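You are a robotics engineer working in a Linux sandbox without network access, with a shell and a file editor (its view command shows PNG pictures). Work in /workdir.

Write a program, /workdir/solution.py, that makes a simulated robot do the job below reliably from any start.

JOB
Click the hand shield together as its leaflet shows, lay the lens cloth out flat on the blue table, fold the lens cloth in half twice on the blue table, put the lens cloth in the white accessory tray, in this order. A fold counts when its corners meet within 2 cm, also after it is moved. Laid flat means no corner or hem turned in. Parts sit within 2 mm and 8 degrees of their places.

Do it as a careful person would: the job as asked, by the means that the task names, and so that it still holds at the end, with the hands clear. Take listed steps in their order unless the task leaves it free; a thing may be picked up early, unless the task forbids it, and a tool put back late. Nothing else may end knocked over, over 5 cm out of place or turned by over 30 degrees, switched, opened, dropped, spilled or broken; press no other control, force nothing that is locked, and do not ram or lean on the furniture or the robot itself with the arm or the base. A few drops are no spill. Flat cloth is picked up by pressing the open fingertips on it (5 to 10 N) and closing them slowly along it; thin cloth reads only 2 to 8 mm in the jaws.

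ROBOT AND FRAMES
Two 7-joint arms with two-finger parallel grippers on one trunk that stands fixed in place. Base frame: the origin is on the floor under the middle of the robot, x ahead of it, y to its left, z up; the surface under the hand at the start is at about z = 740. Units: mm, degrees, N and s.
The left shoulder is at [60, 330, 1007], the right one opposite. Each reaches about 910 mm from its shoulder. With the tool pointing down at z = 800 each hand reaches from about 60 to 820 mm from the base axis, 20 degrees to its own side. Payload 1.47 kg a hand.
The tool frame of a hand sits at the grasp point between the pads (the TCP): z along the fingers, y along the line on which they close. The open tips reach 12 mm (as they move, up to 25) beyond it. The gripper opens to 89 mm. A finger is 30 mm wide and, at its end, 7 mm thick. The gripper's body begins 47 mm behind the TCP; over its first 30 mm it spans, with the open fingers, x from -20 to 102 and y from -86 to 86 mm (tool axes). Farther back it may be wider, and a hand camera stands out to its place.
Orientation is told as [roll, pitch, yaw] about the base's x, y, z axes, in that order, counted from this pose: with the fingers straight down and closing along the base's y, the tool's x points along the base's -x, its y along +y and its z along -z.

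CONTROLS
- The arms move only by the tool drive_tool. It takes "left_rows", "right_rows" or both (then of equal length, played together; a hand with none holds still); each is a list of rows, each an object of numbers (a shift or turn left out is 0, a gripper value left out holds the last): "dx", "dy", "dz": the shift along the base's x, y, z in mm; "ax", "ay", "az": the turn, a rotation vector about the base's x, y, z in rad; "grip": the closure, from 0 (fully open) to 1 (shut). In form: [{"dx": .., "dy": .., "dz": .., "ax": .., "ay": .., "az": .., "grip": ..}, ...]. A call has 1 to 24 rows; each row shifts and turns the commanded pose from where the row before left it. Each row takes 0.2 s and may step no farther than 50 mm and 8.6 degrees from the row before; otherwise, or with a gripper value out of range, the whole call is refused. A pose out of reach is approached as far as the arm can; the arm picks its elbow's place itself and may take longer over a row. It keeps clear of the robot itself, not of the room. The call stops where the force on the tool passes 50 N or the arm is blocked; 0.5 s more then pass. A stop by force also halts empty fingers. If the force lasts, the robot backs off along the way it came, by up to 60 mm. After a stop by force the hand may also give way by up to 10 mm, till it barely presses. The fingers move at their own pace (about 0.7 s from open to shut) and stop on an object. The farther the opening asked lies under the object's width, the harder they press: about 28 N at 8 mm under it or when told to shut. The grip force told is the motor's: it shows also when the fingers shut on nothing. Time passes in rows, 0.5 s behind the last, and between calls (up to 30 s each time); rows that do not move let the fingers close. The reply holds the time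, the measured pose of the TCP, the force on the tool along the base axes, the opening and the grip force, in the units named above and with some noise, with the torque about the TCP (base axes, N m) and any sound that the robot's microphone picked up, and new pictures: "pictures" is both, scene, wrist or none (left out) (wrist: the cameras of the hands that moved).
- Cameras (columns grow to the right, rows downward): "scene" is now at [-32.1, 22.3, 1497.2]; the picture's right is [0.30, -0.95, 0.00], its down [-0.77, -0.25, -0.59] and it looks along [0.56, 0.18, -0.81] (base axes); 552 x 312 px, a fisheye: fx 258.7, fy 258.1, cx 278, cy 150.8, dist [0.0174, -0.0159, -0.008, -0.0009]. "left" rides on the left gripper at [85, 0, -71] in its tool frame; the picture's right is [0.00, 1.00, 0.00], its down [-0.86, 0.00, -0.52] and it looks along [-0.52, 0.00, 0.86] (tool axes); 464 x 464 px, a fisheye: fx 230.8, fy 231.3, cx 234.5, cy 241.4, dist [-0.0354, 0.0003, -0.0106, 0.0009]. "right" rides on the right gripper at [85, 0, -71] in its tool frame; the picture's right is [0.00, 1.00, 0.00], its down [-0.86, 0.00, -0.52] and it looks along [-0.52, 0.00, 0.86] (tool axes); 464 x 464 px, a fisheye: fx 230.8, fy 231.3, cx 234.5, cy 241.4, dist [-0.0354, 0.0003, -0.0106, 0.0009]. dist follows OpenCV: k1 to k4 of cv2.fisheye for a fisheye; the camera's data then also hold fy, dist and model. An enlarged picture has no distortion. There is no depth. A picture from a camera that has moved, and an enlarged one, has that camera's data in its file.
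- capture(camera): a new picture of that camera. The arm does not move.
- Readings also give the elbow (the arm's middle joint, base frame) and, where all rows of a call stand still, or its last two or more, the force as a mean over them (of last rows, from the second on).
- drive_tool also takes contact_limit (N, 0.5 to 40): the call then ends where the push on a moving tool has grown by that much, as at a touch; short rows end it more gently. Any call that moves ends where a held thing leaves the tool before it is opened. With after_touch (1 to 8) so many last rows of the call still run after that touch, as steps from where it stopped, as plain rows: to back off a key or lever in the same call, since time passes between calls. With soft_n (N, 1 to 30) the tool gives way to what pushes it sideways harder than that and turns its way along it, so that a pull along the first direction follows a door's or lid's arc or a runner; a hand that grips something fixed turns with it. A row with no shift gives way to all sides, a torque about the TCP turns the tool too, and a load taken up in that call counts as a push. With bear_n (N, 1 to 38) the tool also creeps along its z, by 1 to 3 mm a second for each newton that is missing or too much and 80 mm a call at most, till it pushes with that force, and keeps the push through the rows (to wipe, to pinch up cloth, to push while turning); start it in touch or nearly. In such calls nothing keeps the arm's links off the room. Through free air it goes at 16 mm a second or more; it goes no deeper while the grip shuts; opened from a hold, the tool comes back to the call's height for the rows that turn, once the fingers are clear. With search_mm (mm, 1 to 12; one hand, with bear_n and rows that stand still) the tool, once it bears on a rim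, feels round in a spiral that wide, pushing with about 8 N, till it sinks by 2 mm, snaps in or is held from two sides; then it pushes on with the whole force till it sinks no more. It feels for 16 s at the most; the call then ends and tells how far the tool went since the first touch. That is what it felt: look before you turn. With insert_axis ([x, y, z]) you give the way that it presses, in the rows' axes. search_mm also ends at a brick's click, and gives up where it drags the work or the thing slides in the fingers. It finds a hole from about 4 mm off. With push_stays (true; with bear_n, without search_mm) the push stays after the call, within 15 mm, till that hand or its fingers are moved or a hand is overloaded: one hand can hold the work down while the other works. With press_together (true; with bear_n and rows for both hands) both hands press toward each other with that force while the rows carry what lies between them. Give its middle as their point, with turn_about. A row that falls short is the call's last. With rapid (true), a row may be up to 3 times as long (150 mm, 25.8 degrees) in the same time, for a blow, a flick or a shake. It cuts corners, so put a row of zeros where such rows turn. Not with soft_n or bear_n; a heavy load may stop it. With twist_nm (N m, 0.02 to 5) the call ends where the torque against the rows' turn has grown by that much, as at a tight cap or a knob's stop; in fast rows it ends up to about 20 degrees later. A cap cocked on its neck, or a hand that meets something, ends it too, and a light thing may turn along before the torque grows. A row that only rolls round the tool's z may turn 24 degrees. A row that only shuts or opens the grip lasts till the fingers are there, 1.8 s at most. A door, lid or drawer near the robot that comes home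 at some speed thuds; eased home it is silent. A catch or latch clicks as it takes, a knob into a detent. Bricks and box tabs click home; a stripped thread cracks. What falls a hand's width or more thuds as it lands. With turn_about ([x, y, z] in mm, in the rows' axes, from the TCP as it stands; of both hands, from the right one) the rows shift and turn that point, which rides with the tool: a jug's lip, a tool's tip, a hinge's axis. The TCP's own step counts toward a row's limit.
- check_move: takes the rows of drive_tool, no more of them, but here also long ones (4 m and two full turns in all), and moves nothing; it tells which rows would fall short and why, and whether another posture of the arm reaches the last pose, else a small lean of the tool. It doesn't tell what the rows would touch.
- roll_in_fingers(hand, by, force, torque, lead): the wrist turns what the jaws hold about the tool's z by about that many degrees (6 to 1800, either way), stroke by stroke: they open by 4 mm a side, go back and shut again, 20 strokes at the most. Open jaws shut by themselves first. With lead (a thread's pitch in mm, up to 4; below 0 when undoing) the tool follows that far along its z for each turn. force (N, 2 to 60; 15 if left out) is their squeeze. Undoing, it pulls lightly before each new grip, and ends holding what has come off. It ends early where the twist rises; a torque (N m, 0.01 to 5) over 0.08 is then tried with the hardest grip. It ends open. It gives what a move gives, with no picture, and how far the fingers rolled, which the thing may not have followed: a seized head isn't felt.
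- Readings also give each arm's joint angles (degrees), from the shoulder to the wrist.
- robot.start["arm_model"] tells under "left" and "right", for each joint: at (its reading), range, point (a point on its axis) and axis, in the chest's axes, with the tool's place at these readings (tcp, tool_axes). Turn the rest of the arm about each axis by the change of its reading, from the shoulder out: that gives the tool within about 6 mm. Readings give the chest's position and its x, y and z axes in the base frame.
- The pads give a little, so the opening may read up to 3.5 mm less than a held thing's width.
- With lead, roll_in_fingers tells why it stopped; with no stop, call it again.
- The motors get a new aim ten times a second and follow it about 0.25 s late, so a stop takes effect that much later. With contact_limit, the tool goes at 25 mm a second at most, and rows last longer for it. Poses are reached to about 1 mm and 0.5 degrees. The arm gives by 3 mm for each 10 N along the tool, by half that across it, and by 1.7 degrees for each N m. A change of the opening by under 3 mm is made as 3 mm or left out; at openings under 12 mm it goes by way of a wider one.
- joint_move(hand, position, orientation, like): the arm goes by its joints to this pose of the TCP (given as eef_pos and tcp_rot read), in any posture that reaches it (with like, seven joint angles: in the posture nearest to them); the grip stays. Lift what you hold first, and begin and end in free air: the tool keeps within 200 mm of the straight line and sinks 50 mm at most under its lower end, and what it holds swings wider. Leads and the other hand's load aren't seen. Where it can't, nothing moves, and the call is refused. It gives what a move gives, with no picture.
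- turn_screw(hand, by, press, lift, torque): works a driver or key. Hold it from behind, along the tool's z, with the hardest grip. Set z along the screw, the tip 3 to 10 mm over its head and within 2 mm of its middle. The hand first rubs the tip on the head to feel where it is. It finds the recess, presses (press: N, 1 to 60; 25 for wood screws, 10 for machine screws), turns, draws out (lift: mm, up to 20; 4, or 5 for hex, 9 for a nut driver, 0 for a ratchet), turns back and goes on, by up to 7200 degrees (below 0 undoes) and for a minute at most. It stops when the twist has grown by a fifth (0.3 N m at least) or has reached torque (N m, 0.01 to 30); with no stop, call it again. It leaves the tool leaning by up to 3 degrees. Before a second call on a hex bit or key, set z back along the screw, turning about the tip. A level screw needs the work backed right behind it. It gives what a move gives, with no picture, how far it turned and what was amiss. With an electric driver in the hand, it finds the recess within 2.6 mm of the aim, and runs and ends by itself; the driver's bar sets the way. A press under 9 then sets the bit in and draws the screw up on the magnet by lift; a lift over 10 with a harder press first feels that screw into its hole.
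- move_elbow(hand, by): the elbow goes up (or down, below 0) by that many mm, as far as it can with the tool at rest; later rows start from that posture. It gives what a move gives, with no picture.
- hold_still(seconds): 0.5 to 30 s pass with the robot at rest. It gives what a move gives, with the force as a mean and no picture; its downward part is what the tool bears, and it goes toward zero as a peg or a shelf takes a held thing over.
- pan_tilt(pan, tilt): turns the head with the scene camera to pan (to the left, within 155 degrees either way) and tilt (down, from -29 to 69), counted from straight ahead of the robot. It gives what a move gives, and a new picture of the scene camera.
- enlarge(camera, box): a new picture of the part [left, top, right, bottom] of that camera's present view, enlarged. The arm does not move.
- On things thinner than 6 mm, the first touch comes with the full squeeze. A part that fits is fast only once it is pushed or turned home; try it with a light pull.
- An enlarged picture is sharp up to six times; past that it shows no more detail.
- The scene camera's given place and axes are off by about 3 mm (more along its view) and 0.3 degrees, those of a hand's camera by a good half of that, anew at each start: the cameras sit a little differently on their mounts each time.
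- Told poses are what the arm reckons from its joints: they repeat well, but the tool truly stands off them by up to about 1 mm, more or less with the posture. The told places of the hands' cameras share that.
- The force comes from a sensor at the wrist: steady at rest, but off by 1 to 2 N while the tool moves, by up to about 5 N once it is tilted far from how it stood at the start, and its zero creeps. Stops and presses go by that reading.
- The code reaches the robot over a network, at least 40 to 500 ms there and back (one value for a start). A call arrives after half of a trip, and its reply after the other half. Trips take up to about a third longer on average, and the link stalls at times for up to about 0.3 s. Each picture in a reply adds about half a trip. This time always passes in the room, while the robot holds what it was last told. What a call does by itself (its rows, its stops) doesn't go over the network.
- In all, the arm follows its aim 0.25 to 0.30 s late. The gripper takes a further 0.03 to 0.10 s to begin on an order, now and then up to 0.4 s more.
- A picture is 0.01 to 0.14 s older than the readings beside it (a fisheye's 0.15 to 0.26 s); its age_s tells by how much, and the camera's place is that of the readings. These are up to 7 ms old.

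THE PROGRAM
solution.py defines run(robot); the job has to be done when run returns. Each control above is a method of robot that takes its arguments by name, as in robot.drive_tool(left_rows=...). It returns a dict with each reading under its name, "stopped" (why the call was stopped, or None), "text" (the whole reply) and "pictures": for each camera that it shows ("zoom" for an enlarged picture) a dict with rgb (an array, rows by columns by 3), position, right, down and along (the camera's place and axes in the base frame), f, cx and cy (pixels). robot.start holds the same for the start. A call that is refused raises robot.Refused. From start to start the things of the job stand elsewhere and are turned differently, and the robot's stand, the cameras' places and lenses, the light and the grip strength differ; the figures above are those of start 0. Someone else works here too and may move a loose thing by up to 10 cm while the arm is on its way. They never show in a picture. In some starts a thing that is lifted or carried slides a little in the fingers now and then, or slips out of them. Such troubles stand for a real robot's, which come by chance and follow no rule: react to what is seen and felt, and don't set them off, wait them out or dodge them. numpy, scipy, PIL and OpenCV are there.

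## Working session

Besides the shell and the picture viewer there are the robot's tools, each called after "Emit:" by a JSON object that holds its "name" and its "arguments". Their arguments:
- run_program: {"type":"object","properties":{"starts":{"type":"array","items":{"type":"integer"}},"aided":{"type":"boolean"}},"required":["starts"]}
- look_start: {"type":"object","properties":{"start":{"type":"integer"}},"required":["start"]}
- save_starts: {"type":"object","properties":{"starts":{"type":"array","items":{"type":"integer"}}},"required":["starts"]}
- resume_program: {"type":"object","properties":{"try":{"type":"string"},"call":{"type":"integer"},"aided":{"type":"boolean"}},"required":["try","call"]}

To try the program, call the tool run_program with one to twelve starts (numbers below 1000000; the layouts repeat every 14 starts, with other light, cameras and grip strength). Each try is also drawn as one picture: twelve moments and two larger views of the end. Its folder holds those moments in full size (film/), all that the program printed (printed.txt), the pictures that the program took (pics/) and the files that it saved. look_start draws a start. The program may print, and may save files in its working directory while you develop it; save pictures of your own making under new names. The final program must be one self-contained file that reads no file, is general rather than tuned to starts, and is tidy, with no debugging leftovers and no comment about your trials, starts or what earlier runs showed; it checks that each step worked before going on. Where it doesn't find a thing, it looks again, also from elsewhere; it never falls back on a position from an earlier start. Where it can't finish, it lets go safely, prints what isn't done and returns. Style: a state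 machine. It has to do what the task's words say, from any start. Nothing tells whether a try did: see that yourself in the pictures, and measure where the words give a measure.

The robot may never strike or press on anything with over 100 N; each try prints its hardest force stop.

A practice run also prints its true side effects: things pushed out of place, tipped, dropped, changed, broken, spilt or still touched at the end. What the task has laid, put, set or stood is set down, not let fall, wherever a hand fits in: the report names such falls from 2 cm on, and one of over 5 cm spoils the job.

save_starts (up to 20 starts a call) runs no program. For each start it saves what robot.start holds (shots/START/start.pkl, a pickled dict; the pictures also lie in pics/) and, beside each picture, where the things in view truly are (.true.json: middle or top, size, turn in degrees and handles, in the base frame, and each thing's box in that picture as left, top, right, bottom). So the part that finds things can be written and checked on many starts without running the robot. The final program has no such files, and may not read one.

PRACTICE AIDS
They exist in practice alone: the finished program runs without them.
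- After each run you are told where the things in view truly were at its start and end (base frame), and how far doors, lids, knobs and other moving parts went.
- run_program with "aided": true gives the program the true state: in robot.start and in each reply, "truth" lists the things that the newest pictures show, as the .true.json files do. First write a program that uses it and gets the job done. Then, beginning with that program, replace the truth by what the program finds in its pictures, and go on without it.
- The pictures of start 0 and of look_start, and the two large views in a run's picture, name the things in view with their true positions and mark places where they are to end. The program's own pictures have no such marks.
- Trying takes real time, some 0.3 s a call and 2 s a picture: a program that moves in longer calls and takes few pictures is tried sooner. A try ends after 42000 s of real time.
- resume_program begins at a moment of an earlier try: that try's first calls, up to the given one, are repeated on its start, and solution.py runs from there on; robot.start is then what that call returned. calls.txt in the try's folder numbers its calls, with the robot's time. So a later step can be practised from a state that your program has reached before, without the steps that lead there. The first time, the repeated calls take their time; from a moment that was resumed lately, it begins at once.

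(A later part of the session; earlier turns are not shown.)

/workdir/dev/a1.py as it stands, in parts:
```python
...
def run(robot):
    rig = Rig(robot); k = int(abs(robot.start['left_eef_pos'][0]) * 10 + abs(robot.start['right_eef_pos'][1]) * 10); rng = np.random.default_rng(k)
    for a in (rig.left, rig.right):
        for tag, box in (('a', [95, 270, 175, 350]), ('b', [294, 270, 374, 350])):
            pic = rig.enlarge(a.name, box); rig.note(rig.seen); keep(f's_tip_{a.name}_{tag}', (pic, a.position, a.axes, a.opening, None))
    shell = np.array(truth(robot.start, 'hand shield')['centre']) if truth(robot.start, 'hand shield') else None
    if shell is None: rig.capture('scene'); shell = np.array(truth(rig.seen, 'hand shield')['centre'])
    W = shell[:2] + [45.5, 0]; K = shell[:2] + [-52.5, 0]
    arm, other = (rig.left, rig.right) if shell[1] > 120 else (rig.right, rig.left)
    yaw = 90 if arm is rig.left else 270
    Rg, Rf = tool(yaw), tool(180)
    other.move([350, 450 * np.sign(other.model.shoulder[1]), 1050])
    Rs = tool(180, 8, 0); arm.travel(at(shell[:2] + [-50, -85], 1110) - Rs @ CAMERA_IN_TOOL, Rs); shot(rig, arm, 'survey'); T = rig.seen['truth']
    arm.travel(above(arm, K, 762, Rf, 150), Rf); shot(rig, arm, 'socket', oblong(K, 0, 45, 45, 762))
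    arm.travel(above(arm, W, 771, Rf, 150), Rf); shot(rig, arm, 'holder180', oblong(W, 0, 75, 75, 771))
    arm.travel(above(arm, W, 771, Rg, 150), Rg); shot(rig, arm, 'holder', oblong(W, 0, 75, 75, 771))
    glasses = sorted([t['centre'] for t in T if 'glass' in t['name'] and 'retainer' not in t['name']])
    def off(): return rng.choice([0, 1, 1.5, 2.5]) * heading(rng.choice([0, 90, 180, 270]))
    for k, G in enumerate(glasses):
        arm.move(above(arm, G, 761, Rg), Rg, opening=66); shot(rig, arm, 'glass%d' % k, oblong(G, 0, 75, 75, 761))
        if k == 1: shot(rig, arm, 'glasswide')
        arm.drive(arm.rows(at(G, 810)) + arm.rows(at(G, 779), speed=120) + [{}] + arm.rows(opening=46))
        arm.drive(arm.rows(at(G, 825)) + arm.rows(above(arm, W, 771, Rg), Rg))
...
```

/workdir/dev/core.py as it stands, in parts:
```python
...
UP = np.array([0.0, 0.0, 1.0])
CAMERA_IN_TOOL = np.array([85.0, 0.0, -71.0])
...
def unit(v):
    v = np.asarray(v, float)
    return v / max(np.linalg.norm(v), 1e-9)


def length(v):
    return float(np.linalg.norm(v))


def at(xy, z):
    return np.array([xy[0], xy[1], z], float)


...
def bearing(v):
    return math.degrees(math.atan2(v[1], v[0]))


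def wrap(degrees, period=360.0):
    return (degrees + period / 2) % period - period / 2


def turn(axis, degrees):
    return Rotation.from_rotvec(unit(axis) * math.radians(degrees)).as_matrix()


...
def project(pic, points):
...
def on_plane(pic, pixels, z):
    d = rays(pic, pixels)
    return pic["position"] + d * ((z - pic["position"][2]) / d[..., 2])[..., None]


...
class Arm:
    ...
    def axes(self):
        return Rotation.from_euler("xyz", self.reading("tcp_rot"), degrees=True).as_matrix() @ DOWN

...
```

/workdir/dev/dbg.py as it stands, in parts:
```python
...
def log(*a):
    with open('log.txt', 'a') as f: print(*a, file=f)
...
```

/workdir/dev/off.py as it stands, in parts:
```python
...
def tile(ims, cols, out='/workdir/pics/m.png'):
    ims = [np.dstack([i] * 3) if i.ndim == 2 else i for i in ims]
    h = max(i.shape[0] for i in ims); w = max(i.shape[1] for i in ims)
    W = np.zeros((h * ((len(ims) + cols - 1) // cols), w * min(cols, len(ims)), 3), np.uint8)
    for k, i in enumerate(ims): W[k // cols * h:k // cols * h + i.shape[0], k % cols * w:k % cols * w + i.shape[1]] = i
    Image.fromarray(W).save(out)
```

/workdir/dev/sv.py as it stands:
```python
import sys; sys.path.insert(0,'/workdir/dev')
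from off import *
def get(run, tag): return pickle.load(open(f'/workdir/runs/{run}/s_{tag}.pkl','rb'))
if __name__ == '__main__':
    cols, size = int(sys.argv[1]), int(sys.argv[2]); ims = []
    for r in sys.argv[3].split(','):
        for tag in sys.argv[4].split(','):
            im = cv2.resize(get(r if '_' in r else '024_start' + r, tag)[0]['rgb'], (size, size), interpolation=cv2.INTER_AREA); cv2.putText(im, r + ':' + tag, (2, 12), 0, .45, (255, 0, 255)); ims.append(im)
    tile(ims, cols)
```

View /workdir/pics/m.png

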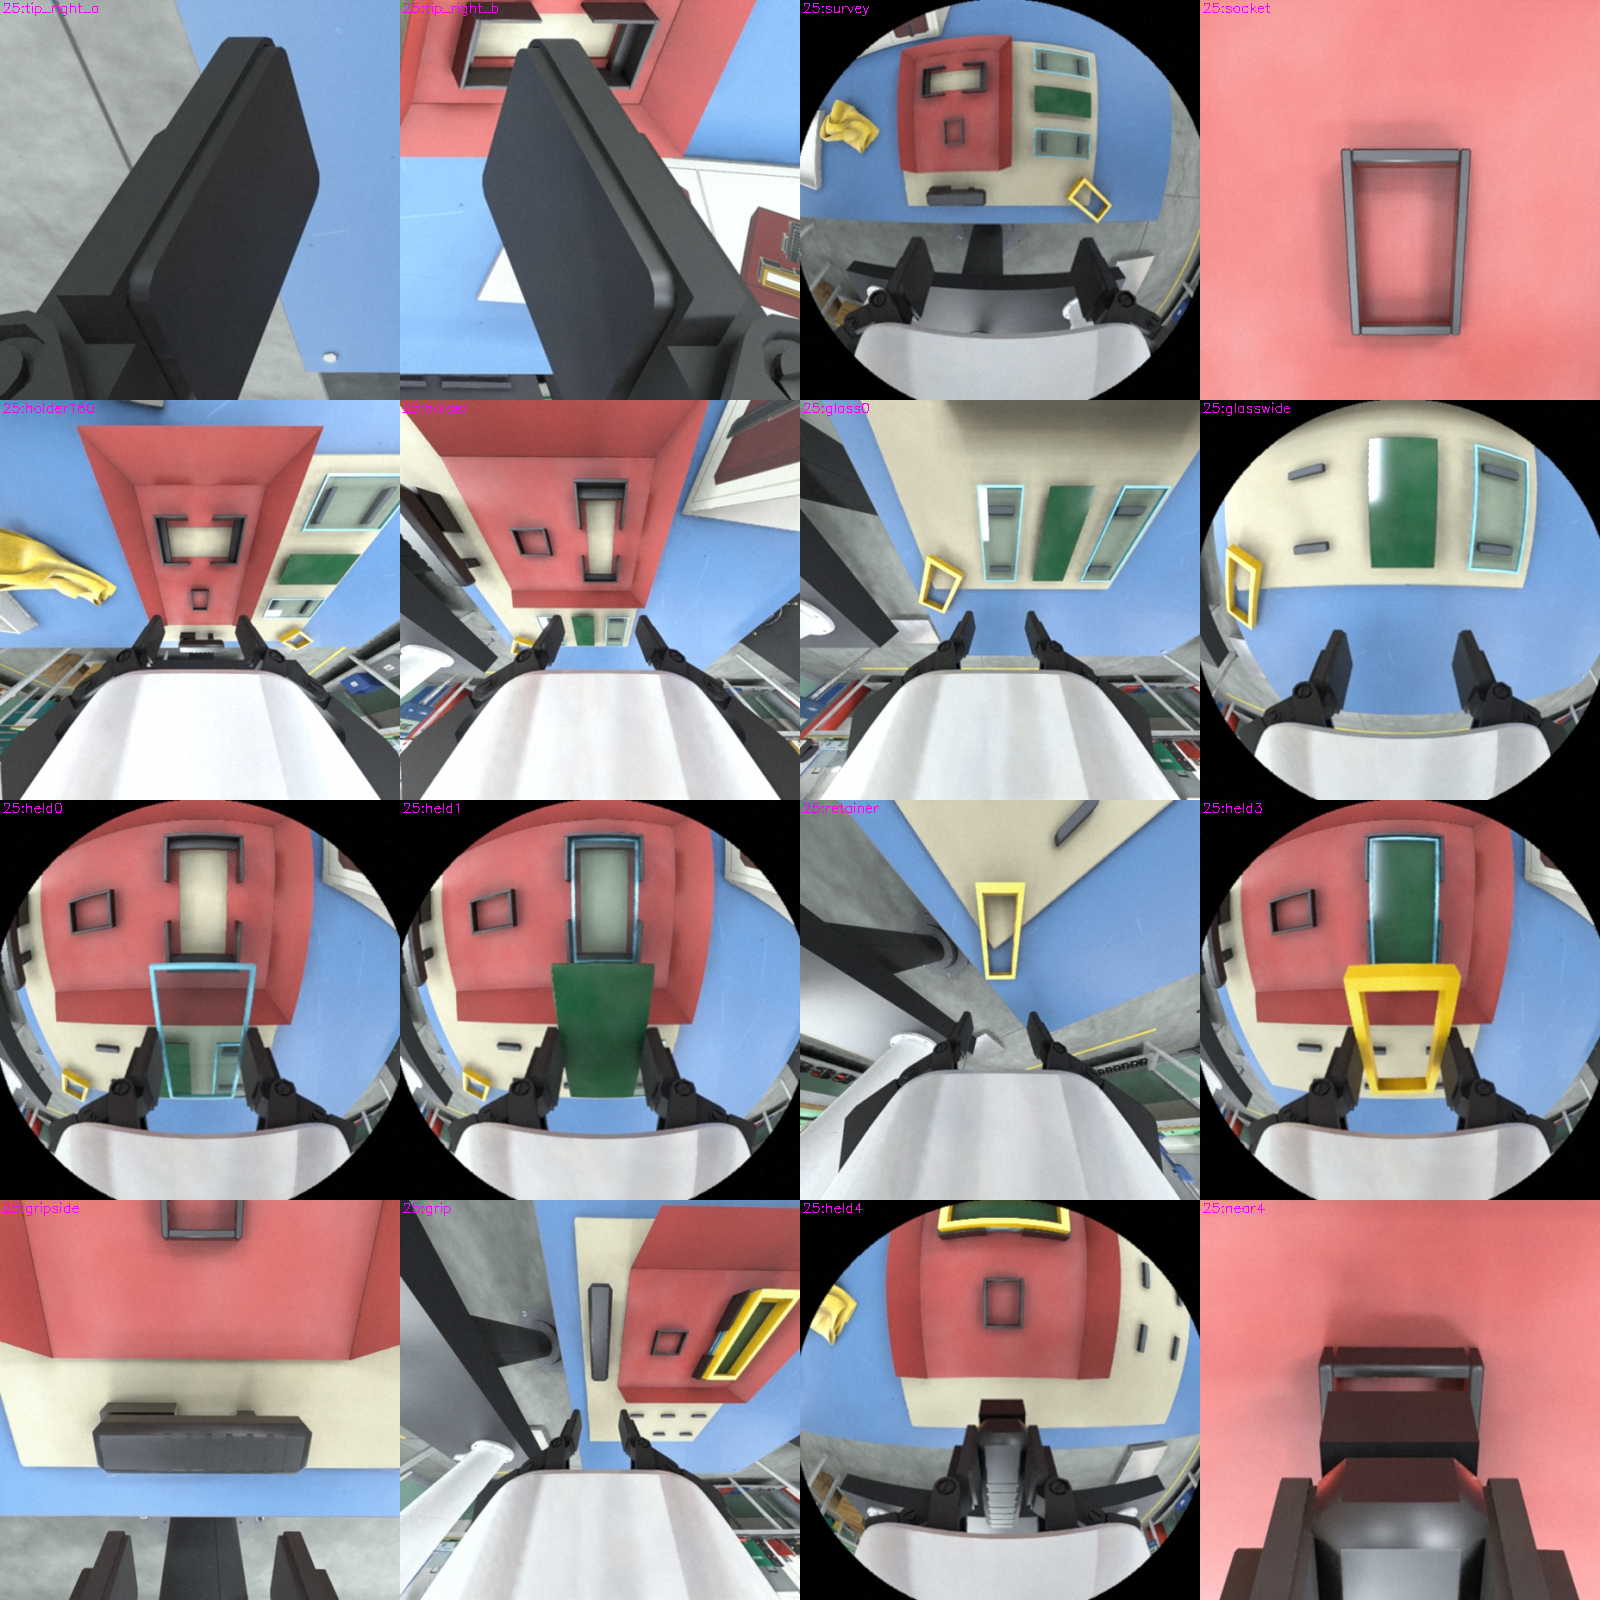

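```bash
cd /workdir; cat > dev/edges.py <<'E'
# ---------------------------------------------------------------- fitting edges

def shades(rgb):
    return np.moveaxis(cv2.GaussianBlur(rgb.astype(np.float32), (0, 0), 0.6), 2, 0)


def bluish(rgb):
    r, g, _ = shades(rgb)
    return g - r


def greenish(rgb):
    r, g, b = shades(rgb)
    return g - np.maximum(r, b)


def yellowish(rgb):
    r, g, b = shades(rgb)
    return np.minimum(r, g) - b


def not_red(rgb):
    return np.minimum(bluish(rgb), 0)


def dark(rgb):
    return -shades(rgb).max(0)


def edge(a, b, outward, spacing=2.0):
    """Samples along a straight edge, as rows of point, direction and outward vector."""
    a, b = np.array(a, float), np.array(b, float)
    steps = np.linspace(0, 1, max(3, int(length(b - a) / spacing)))
    return np.array([[a + s * (b - a), unit(b - a), outward] for s in steps], float)


def oblong(long, wide, z=0.0, gap=0.0, spare=2.0):
    """The edges of a level rectangle; gap leaves out the middle of its long sides."""
    a, b = long / 2, wide / 2
    edges = []
    for s in (-1, 1):
        edges.append(edge([s * a, spare - b, z], [s * a, b - spare, z], [s, 0, 0], 1.0))
        edges += [edge([e * gap / 2, s * b, z], [e * (a - spare), s * b, z], [0, s, 0]) for e in (-1, 1)]
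    return np.concatenate(edges)


class Pose:
    """Where a thing is: its origin and its axes."""

    def __init__(self, origin, axes=np.eye(3)):
        self.origin, self.axes = np.array(origin, float), axes

    @property
    def yaw(self):
        return bearing(self.axes[:, 0])

    def __call__(self, points):
        return self.origin + np.asarray(points, float) @ self.axes.T

    def nudged(self, by):
        """Shifted (mm) and turned (degrees) along its own axes."""
        return Pose(self(by[:3]), self.axes @ Rotation.from_rotvec(by[3:], degrees=True).as_matrix())


def edge_marks(pic, image, edges, pose, reach):
    """Where the image falls most steeply across each edge sample: pixels, normals and the fall."""
    here = project(pic, pose(edges[:, 0]))
    along, outward = (project(pic, pose(edges[:, 0] + 0.1 * edges[:, k])) - here for k in (1, 2))
    normal = along[:, ::-1] * [-1, 1] / np.linalg.norm(along, axis=1)[:, None]
    normal *= np.sign((normal * outward).sum(1))[:, None]
    steps = np.arange(-reach - 2, reach + 2.01, 0.25)
    spots = here[:, None] + steps[:, None] * normal[:, None]
    profile = ndimage.map_coordinates(image, [spots[..., 1], spots[..., 0]], order=1, mode="nearest")
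    fall = -4 * ndimage.gaussian_filter1d(profile, 2.5, order=1, mode="nearest")[:, 8:-8]
    best = fall.argmax(1)
    return here + steps[8:-8][best, None] * normal, normal, fall.max(1)


def align(views, edges, pose, free, reaches=(8, 4, 2), least=4.0):
    """Move a model's edges onto those in the (picture, image) views. The pose, and the share that fits."""
    def moved(values):
        by = np.zeros(6)
        by[list(free)] = values
        return pose.nudged(by)

    for reach in reaches:
        marks = [edge_marks(pic, image, edges, pose, reach) for pic, image in views]
        strong = np.concatenate([fall > least for _, _, fall in marks])

        def misses(values):
            points = moved(values)(edges[:, 0])
            return strong * np.concatenate([((project(pic, points) - pixels) * normal).sum(1)
                                            for (pic, _), (pixels, normal, _) in zip(views, marks)])
        found = optimize.least_squares(misses, np.zeros(len(free)), loss="cauchy", f_scale=reach / 5, diff_step=None)
        pose = moved(found.x)
    return pose, float(np.mean(strong & (np.abs(found.fun) < reaches[-1] / 2)))
E
cat > dev/v1.py <<'E'
from sv import *
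exec(open('/workdir/dev/edges.py').read())
AX = np.array([[0, 1, 0], [-0.856, 0, -0.517], [-0.517, 0, 0.856]]); AX /= np.linalg.norm(AX, axis=1)[:, None]
RUNS = [f'024_start{s}' for s in (16, 17, 18, 19, 21, 23, 25, 27)]
def intool(pic, R): return dict(pic, position=CAMERA_IN_TOOL, right=R.T @ pic['right'], down=R.T @ pic['down'], along=R.T @ pic['along'])
if __name__ == '__main__':
    ims = []
    for tag, s in (('a', -1), ('b', 1)):
        pic, P, R, w, _ = get(RUNS[6], 'tip_right_' + tag); pic = intool(pic, R); print({k: v for k, v in pic.items() if k != 'rgb'})
        im = cv2.resize(pic['rgb'], None, fx=1.7, fy=1.7)
        a, t, z, w = 15, 7, 12.6, 44.4
        c = np.array([[a, w + t, z - 24], [a, w + t, z], [a, w, z], [-a, w, z], [-a, w, z - 24]]) * [1, s, 1]
        cv2.polylines(im, [np.round((project(pic, c) + .5) * 1.7 - .5).astype(np.int32)], False, (0, 255, 0)); ims.append(im)
    tile(ims, 2)
E
cd dev; python3 v1.py
```

```text
{'position': array([ 85.,   0., -71.]), 'right': array([1.9e-03, 1.0e+00, 8.0e-04]), 'down': array([-0.8553,  0.0021, -0.518 ]), 'along': array([-5.180e-01,  3.000e-04,  8.553e-01]), 'f': 888.2, 'cx': 699.8, 'cy': -96.5, 'age_s': 0.218}
{'position': array([ 85.,   0., -71.]), 'right': array([1.7e-03, 1.0e+00, 8.0e-04]), 'down': array([-0.8554,  0.0019, -0.518 ]), 'along': array([-5.180e-01,  2.000e-04,  8.554e-01]), 'f': 888.2, 'cx': -236.2, 'cy': -96.5, 'age_s': 0.231}
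```

View /workdir/pics/m.png

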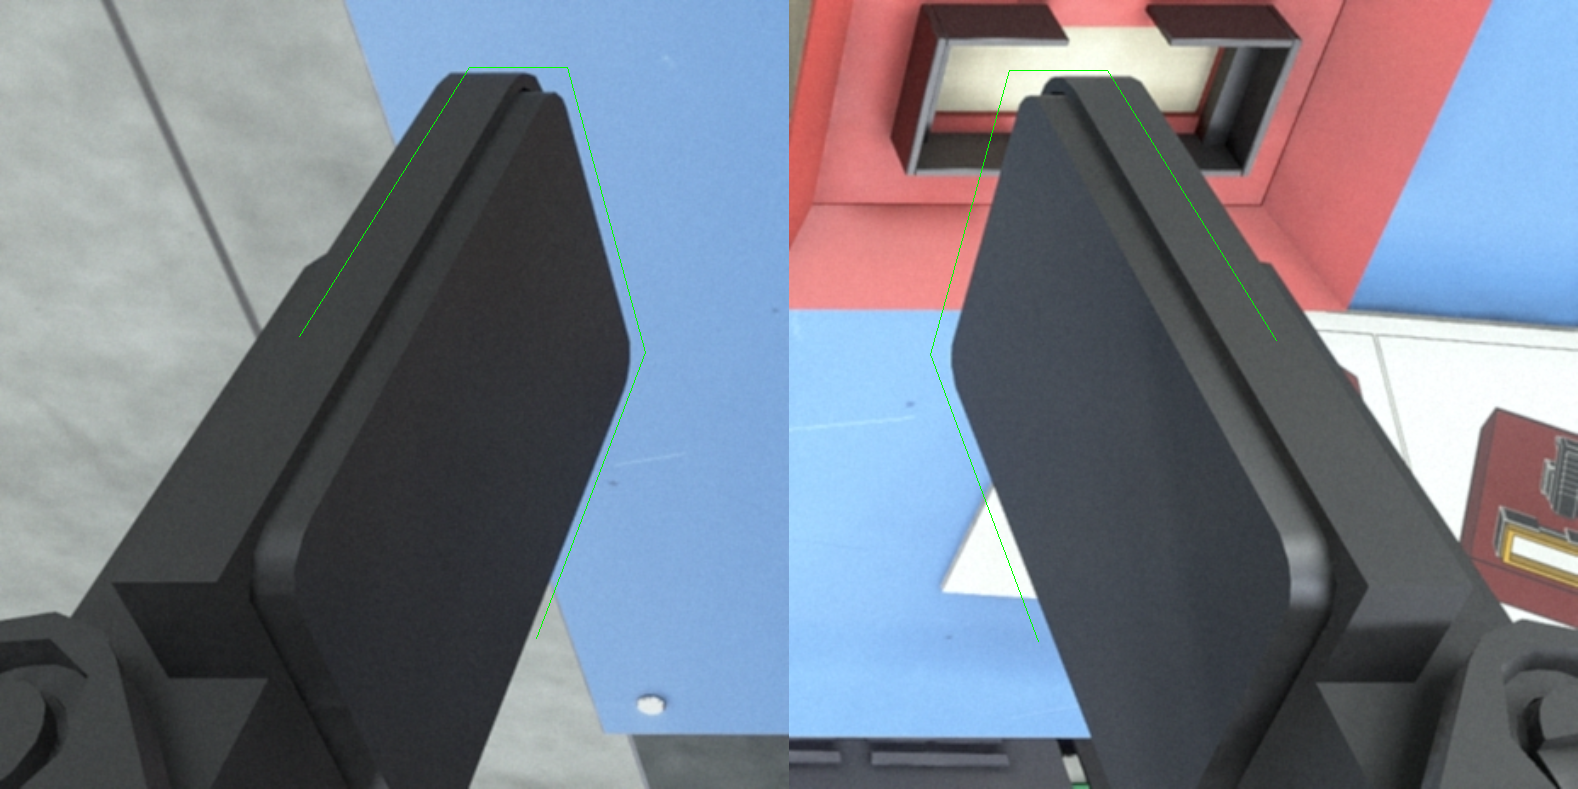

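```bash
cd /workdir/dev; cat > v2.py <<'E'
from v1 import *
def fingers(G, w=44.4):
    t, z2, z3, a4 = G
    return np.concatenate([e for s in (-1, 1) for e in (
        edge([15, s * (w + t), -2], [15, s * (w + t), 9], [0, s, 0], .6), edge([14, s * (w + 3.5), z2], [14, s * (w + 6), z2], [0, 0, 1], .2),
        edge([-11, s * w, z3], [11, s * w, z3], [0, 0, 1], 1), edge([-a4, s * w, -12], [-a4, s * w, 7], [-1, 0, 0], 1))])
def logdark(rgb): return 60 * -np.log(shades(rgb).max(0) + 20)
def views(run, h):
    out = []
    for tag in 'ab':
        pic, P, R, w, _ = get(run, f'tip_{h}_{tag}'); pic = dict(pic, position=CAMERA_IN_TOOL, right=AX[0], down=AX[1], along=AX[2]); out.append((pic, logdark(pic['rgb'])))
    return out, w
def calibrate(run, h, G, free=(0, 1, 2)):
    v, w = views(run, h)
    return align(v, fingers(G), Pose([0, 0, 0]), free, (40, 12, 4, 2), 1.5), v, w
if __name__ == '__main__':
    G = np.array([7, 12.6, 12.0, 14.5])
    for it in range(4):
        res = []; T = []
        for run in RUNS:
            for h in ('left', 'right'):
                (p, share), v, w = calibrate(run, h, G); T.append(p.origin); E = fingers(G); n = len(E) // 2; r = []
                for k, (pic, im) in enumerate(v):
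                    e = E[k * n:(k + 1) * n]; px, nr, f = edge_marks(pic, im, e, p, 8); d = ((px - project(pic, p(e[:, 0]))) * nr).sum(1)
                    gain = ((project(pic, p(e[:, 0] + e[:, 2])) - project(pic, p(e[:, 0]))) * nr).sum(1)
                    r.append([np.median(x) for x in np.split(d / gain, [18, 30, 52])])
                res.append(np.r_[np.mean(r, 0), np.subtract(*r) / 2])
                if it == 3: print(run, h, w, np.round(p.origin, 2), round(share, 2), np.round(res[-1], 2))
        print(G, np.round(np.mean(T, 0), 2), np.round(np.std(T, 0), 2), np.round(np.mean(res, 0), 2)); G = np.round(G + np.mean(res, 0)[:4], 2)
E
python3 v2.py
```

```text
[ 7.  12.6 12.  14.5] [ 0.97 -0.2  -2.03] [1.32 0.77 1.82] [ 0.27 -0.04  0.01  0.57 -0.01 -0.01  0.    0.03]
[ 7.27 12.56 12.01 15.07] [ 0.97 -0.19 -2.01] [1.31 0.73 1.81] [ 0.01 -0.01 -0.02  0.    0.01 -0.01 -0.01  0.02]
[ 7.28 12.55 11.99 15.07] [ 0.96 -0.19 -2.  ] [1.31 0.73 1.81] [ 0.01 -0.   -0.01 -0.01  0.01 -0.02 -0.    0.02]
024_start16 left 88.8 [ 3.13 -0.33 -5.4 ] 0.49 [ 0.   -0.05  0.01 -0.04  0.    0.08  0.04 -0.04]
024_start16 right 88.8 [ 1.47 -0.99 -3.95] 0.5 [ 0.02 -0.03  0.03 -0.04  0.02  0.01  0.03  0.04]
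024_start17 left 88.9 [ 2.   -1.55 -0.65] 0.4 [ 0.02 -0.19 -0.12  0.03 -0.02 -0.19 -0.24  0.03]
024_start17 right 88.9 [-0.3  -0.07  0.34] 0.5 [ 0.02 -0.02  0.03  0.04  0.02 -0.02  0.03  0.04]
024_start18 left 88.8 [ 0.2  -0.53  0.57] 0.35 [ 0.1  -0.14  0.    0.12  0.07 -0.14 -0.06  0.2 ]
024_start18 right 88.8 [ 0.84  0.39 -3.69] 0.49 [ 0.02  0.55  0.    0.04  0.02 -0.51  0.12 -0.04]
024_start19 left 89.0 [ 1.89  0.86 -4.87] 0.39 [-0.02 -0.33 -0.1  -0.13 -0.02 -0.33 -0.16  0.06]
024_start19 right 89.0 [ 0.98  0.89 -1.22] 0.39 [ 0.   -0.14 -0.06  0.    0.03  0.14  0.19  0.  ]
024_start21 left 88.7 [ 2.16  0.28 -2.13] 0.38 [ 0.    0.14  0.12 -0.1   0.    0.18  0.12 -0.1 ]
024_start21 right 88.7 [-1.31  0.46 -0.59] 0.49 [-0.02 -0.05  0.   -0.04  0.02  0.05  0.06 -0.04]
024_start23 left 88.8 [ 1.2  -0.11 -2.63] 0.54 [ 0.01  0.    0.03 -0.07 -0.02  0.   -0.03 -0.  ]
024_start23 right 88.8 [ 2.45  0.24 -3.29] 0.48 [ 0.   -0.07 -0.    0.    0.   -0.11 -0.06  0.07]
024_start25 left 88.7 [-1.57 -1.65  0.43] 0.46 [-0.02  0.67  0.   -0.08 -0.02  0.67 -0.06  0.  ]
024_start25 right 88.7 [ 1.97  0.07 -1.42] 0.37 [-0.02 -0.14 -0.15 -0.04  0.02  0.18  0.21 -0.04]
024_start27 left 88.7 [-0.37 -0.53 -2.26] 0.39 [ 0.02 -0.16 -0.12  0.04 -0.02 -0.16 -0.24  0.04]
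024_start27 right 88.7 [ 0.39 -0.49 -0.97] 0.44 [ 0.   -0.03  0.03 -0.03  0.   -0.1  -0.09  0.11]
[ 7.29 12.55 11.98 15.06] [ 0.95 -0.19 -1.98] [1.31 0.73 1.81] [ 0.01  0.   -0.02 -0.02  0.01 -0.02 -0.01  0.02]
```

```bash
cd /workdir/dev; cat > v3.py <<'E'
from v2 import *
G = (7.29, 12.55, 11.98, 15.06); MEAN = np.array([.95, 0, -1.98])
CAL = {}
def side(run): return 'left' if int(run.split('start')[1]) % 14 in (0, 2, 3, 6, 9, 10) else 'right'
def view(run, tag, mean=MEAN, told=False, half=0.0):
    if run not in CAL: CAL[run] = calibrate(run, side(run), G)[0][0].origin
    pic, P, R, w, T = get(run, tag)
    base = pic['position'] if told else P + R @ CAMERA_IN_TOOL
    pic = dict(pic, position=base - R @ (CAL[run] - mean))
    if 'model' in pic: pic['cx'] += half; pic['cy'] += half
    return pic, P, R, T
def level(xy, z, yaw): return Pose(at(xy, z), turn(UP, yaw))
if __name__ == '__main__':
  for told in (False, True):
    out = {}
    for run in RUNS:
        T0 = get(run, 'survey')[4]; gl = sorted([t['centre'] for t in T0 if 'glass' in t['name'] and 'retainer' not in t['name']])
        for tag, k, f in (('glass0', 0, bluish), ('glass1', 1, greenish), ('glasswide', 1, greenish), ('glass2', 2, bluish), ('survey', 1, greenish), ('survey', 0, bluish)):
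            pic, P, R, T = view(run, tag, told=told)
            p, share = align([(pic, f(pic['rgb']))], oblong(108, 51), level(gl[k], 761, 90), (0, 1, 5), (6, 3, 2), 2)
            p2, _ = align([(pic, f(pic['rgb']))], oblong(108, 51), p, (0, 1, 2, 5), (2, 2), 2)
            d = p.origin - at(gl[k], 761)
            out.setdefault((tag, k, side(run)), []).append(np.r_[(R.T @ d)[:2], p.yaw - 90, p2.origin[2] - 761, share])
    for k, v in out.items(): print(told, k, np.round(np.mean(v, 0), 2), np.round(np.std(v, 0), 2))
E
python3 v3.py
```

```text
False ('glass0', 0, 'left') [ 1.57 -0.79 -0.02  2.84  0.56] [0.61 0.77 0.19 0.28 0.08]
False ('glass1', 1, 'left') [ 1.05 -0.58  0.4   0.92  0.84] [0.6  0.23 0.49 1.3  0.17]
False ('glasswide', 1, 'left') [ 0.86 -0.82  0.03  1.06  0.83] [0.49 0.49 0.07 1.41 0.2 ]
False ('glass2', 2, 'left') [ 1.89 -0.91  0.08  3.05  0.51] [0.76 0.82 0.1  0.5  0.01]
False ('survey', 1, 'left') [ 1.21 -0.07  0.21  4.19  0.86] [0.94 0.63 0.1  5.04 0.2 ]
False ('survey', 0, 'left') [ 2.15 -1.88  0.04 11.06  0.5 ] [0.47 0.02 0.11 0.38 0.  ]
False ('glass0', 0, 'right') [ 0.7   0.25 -0.05  2.8   0.57] [0.37 0.36 0.16 0.16 0.06]
False ('glass1', 1, 'right') [ 0.29 -0.29 -0.17  0.02  0.97] [0.38 0.4  0.21 0.57 0.06]
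False ('glasswide', 1, 'right') [ 0.36 -0.28 -0.08  0.01  0.96] [0.25 0.39 0.16 0.6  0.07]
False ('glass2', 2, 'right') [ 0.7  -0.09 -0.15  2.51  0.63] [0.45 0.58 0.22 0.45 0.11]
False ('survey', 1, 'right') [ 0.71 -0.43 -0.07 -0.06  1.  ] [0.75 0.29 0.21 2.54 0.  ]
False ('survey', 0, 'right') [ 1.88 -1.81 -0.02 10.51  0.5 ] [0.62 0.21 0.18 0.58 0.01]
True ('glass0', 0, 'left') [ 2.36 -0.58  0.02  2.81  0.51] [1.1  0.99 0.16 0.25 0.01]
True ('glass1', 1, 'left') [ 1.7  -0.57  0.39  0.83  0.85] [1.   1.08 0.48 1.3  0.17]
True ('glasswide', 1, 'left') [ 1.59 -0.76  0.05  0.9   0.83] [0.66 1.2  0.08 1.47 0.2 ]
True ('glass2', 2, 'left') [2.49 0.29 0.22 2.93 0.54] [1.18 1.09 0.05 0.45 0.05]
True ('survey', 1, 'left') [1.47 0.6  0.2  4.05 0.86] [1.47 1.51 0.09 5.39 0.2 ]
True ('survey', 0, 'left') [ 1.68 -1.18 -0.06 11.06  0.5 ] [1.12 0.82 0.12 0.11 0.  ]
True ('glass0', 0, 'right') [ 0.51  0.35 -0.05  2.03  0.75] [0.53 0.59 0.15 0.26 0.09]
True ('glass1', 1, 'right') [ 0.17 -0.24 -0.16 -0.59  0.97] [0.48 0.73 0.23 0.49 0.05]
True ('glasswide', 1, 'right') [ 0.5  -0.25 -0.05 -0.61  0.95] [0.57 0.8  0.15 0.48 0.05]
True ('glass2', 2, 'right') [ 0.48  0.02 -0.16  1.9   0.77] [0.47 0.76 0.21 0.25 0.09]
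True ('survey', 1, 'right') [ 0.8  -0.55 -0.06 -0.65  1.  ] [0.93 0.93 0.21 2.32 0.  ]
True ('survey', 0, 'right') [ 2.050e+00 -1.840e+00 -1.000e-02  1.008e+01  5.200e-01] [0.75 0.74 0.2  0.41 0.01]
```

```bash
cd /workdir/dev; sed -i 's/MEAN = np.array(\[.95, 0, -1.98\])/MEAN = np.array([.35, 0.1, -2.2])/' v3.py; cat > v4.py <<'E'
from v3 import *
def sized(pic, im, L, W, pose, gap=0, reach=6, spare=2.0):
    for it in range(4):
        E = oblong(L, W, gap=gap, spare=spare); pose, share = align([(pic, im)], E, pose, (0, 1, 5), (reach, reach / 2), 2)
        px, nr, f = edge_marks(pic, im, E, pose, reach / 2); q = (on_plane(pic, px, pose.origin[2]) - pose(E[:, 0])) @ pose.axes; d = (q * E[:, 2]).sum(1)
        m = [np.median(d[E[:, 2] @ v > .5]) for v in ([1, 0, 0], [-1, 0, 0], [0, 1, 0], [0, -1, 0])]
        L += m[0] + m[1]; W += m[2] + m[3]; pose = pose.nudged([(m[0] - m[1]) / 2, (m[2] - m[3]) / 2, 0, 0, 0, 0])
    return pose, L, W, share
if __name__ == '__main__':
    out = {}
    for run in RUNS:
        T0 = get(run, 'survey')[4]; gl = sorted([t['centre'] for t in T0 if 'glass' in t['name'] and 'retainer' not in t['name']])
        S = np.array([t for t in T0 if t['name'] == 'hand shield'][0]['centre'][:2]); ret = [t for t in T0 if 'retainer' in t['name']][0]; grip = [t for t in T0 if 'grip' in t['name']][0]
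        for tag, name, c, z, yaw, L, W, f, gap, reach in (('glass0', 'clear', gl[0], 761, 90, 109, 52, bluish, 0, 6), ('glasswide', 'clear2', gl[2], 761, 90, 109, 52, bluish, 0, 6), ('glasswide', 'green', gl[1], 761, 90, 108, 51, greenish, 0, 6),
                ('holder', 'holder', S + [46, 0], 771.5, 90, 114, 58, not_red, 40, 6), ('holder180', 'holder', S + [46, 0], 771.5, 90, 114, 58, not_red, 40, 6), ('held0', 'holder', S + [46, 0], 771.5, 90, 114, 58, not_red, 40, 6), ('survey', 'holder', S + [46, 0], 771.5, 90, 114, 58, not_red, 40, 4),
                ('socket', 'socket', S + [-55, 0], 761, 0, 47, 34, not_red, 0, 16), ('retainer', 'ret', ret['centre'], 762, ret['yaw'], 108, 51, yellowish, 0, 6), ('grip', 'grip', grip['centre'], 787, 90, 110, 28, dark, 0, 6)):
            if name == 'ret' and ret['tilt']: continue
            pic, P, R, T = view(run, tag)
            p, l, w, share = sized(pic, f(pic['rgb']), L, W, level(c, z, yaw), gap, reach, 6 if name == 'grip' else 2)
            out.setdefault((tag, name, side(run)), []).append(np.r_[p.origin[:2] - np.array(c[:2]), wrap(p.yaw - yaw), l, w, share])
    for k, v in sorted(out.items()): print(k, np.round(np.mean(v, 0), 2), np.round(np.std(v, 0), 2))
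E
python3 v4.py; python3 sv.py 4 400 16,23,18,27 survey,held0,held3,held4
```

```text
('glass0', 'clear', 'left') [ 4.8000e-01 -1.2000e-01  4.0000e-02  1.1004e+02  5.2880e+01  1.0000e+00] [0.46 0.54 0.07 0.12 0.22 0.  ]
('glass0', 'clear', 'right') [-4.0000e-02 -7.2000e-01 -8.0000e-02  1.0992e+02  5.2830e+01  9.9000e-01] [0.3  0.3  0.11 0.19 0.24 0.02]
('glasswide', 'clear2', 'left') [ 7.9000e-01 -4.7000e-01  5.0000e-02  1.0957e+02  5.2860e+01  1.0000e+00] [0.45 0.57 0.11 0.42 0.32 0.  ]
('glasswide', 'clear2', 'right') [-8.0000e-02 -1.6000e-01 -2.2000e-01  1.0924e+02  5.2810e+01  1.0000e+00] [0.53 0.27 0.15 0.6  0.19 0.  ]
('glasswide', 'green', 'left') [ 4.9000e-01 -5.3000e-01  3.0000e-02  1.0878e+02  5.1640e+01  9.6000e-01] [0.17 0.61 0.07 0.84 0.73 0.05]
('glasswide', 'green', 'right') [-2.4000e-01 -2.5000e-01 -1.0000e-02  1.0808e+02  5.1240e+01  9.8000e-01] [0.31 0.26 0.15 0.37 0.43 0.04]
('grip', 'grip', 'left') [-2.7000e-01 -2.2000e-01 -3.0000e-02  1.1014e+02  2.7920e+01  1.0000e+00] [0.19 0.45 0.06 0.36 0.11 0.  ]
('grip', 'grip', 'right') [ 4.0000e-02 -7.0000e-02 -1.3000e-01  1.1021e+02  2.7970e+01  1.0000e+00] [0.13 0.42 0.11 0.35 0.05 0.  ]
('held0', 'holder', 'left') [  0.68  -0.5    0.   116.29  58.85   0.97] [0.45 0.5  0.08 0.3  0.18 0.  ]
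('held0', 'holder', 'right') [ -0.12  -0.44  -0.14 116.14  58.56   0.97] [0.23 0.28 0.13 0.41 0.2  0.  ]
('holder', 'holder', 'left') [ 6.1000e-01 -5.3000e-01  2.0000e-02  1.1629e+02  5.9150e+01  1.0000e+00] [0.31 0.61 0.08 0.29 0.13 0.  ]
('holder', 'holder', 'right') [ 6.0000e-02 -3.6000e-01 -1.1000e-01  1.1577e+02  5.8910e+01  1.0000e+00] [0.22 0.34 0.12 0.3  0.17 0.  ]
('holder180', 'holder', 'left') [-8.0000e-02 -1.1000e-01  5.0000e-02  1.1625e+02  5.9030e+01  1.0000e+00] [0.18 0.31 0.08 0.42 0.18 0.  ]
('holder180', 'holder', 'right') [-7.0000e-02 -9.0000e-02 -7.0000e-02  1.1579e+02  5.8910e+01  1.0000e+00] [0.27 0.13 0.11 0.25 0.12 0.  ]
('retainer', 'ret', 'left') [  0.15  -0.15   0.23 109.06  52.04   1.  ] [0.32 0.39 0.13 0.17 0.24 0.01]
('retainer', 'ret', 'right') [-2.9000e-01  1.0000e-02 -1.2000e-01  1.0919e+02  5.2210e+01  9.9000e-01] [0.38 0.21 0.11 0.09 0.1  0.01]
('socket', 'socket', 'left') [ 0.98 -0.33  0.06 47.94 35.74  1.  ] [0.18 0.21 0.08 0.16 0.12 0.  ]
('socket', 'socket', 'right') [ 0.73 -0.42 -0.09 47.91 35.68  1.  ] [0.27 0.16 0.1  0.12 0.12 0.  ]
('survey', 'holder', 'left') [ -0.75   0.21   0.   116.63  60.98   0.99] [0.54 0.33 0.02 0.4  0.24 0.01]
('survey', 'holder', 'right') [-5.6000e-01 -2.0000e-01 -1.0000e-01  1.1634e+02  6.1030e+01  1.0000e+00] [0.93 0.28 0.16 0.21 0.24 0.  ]
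```

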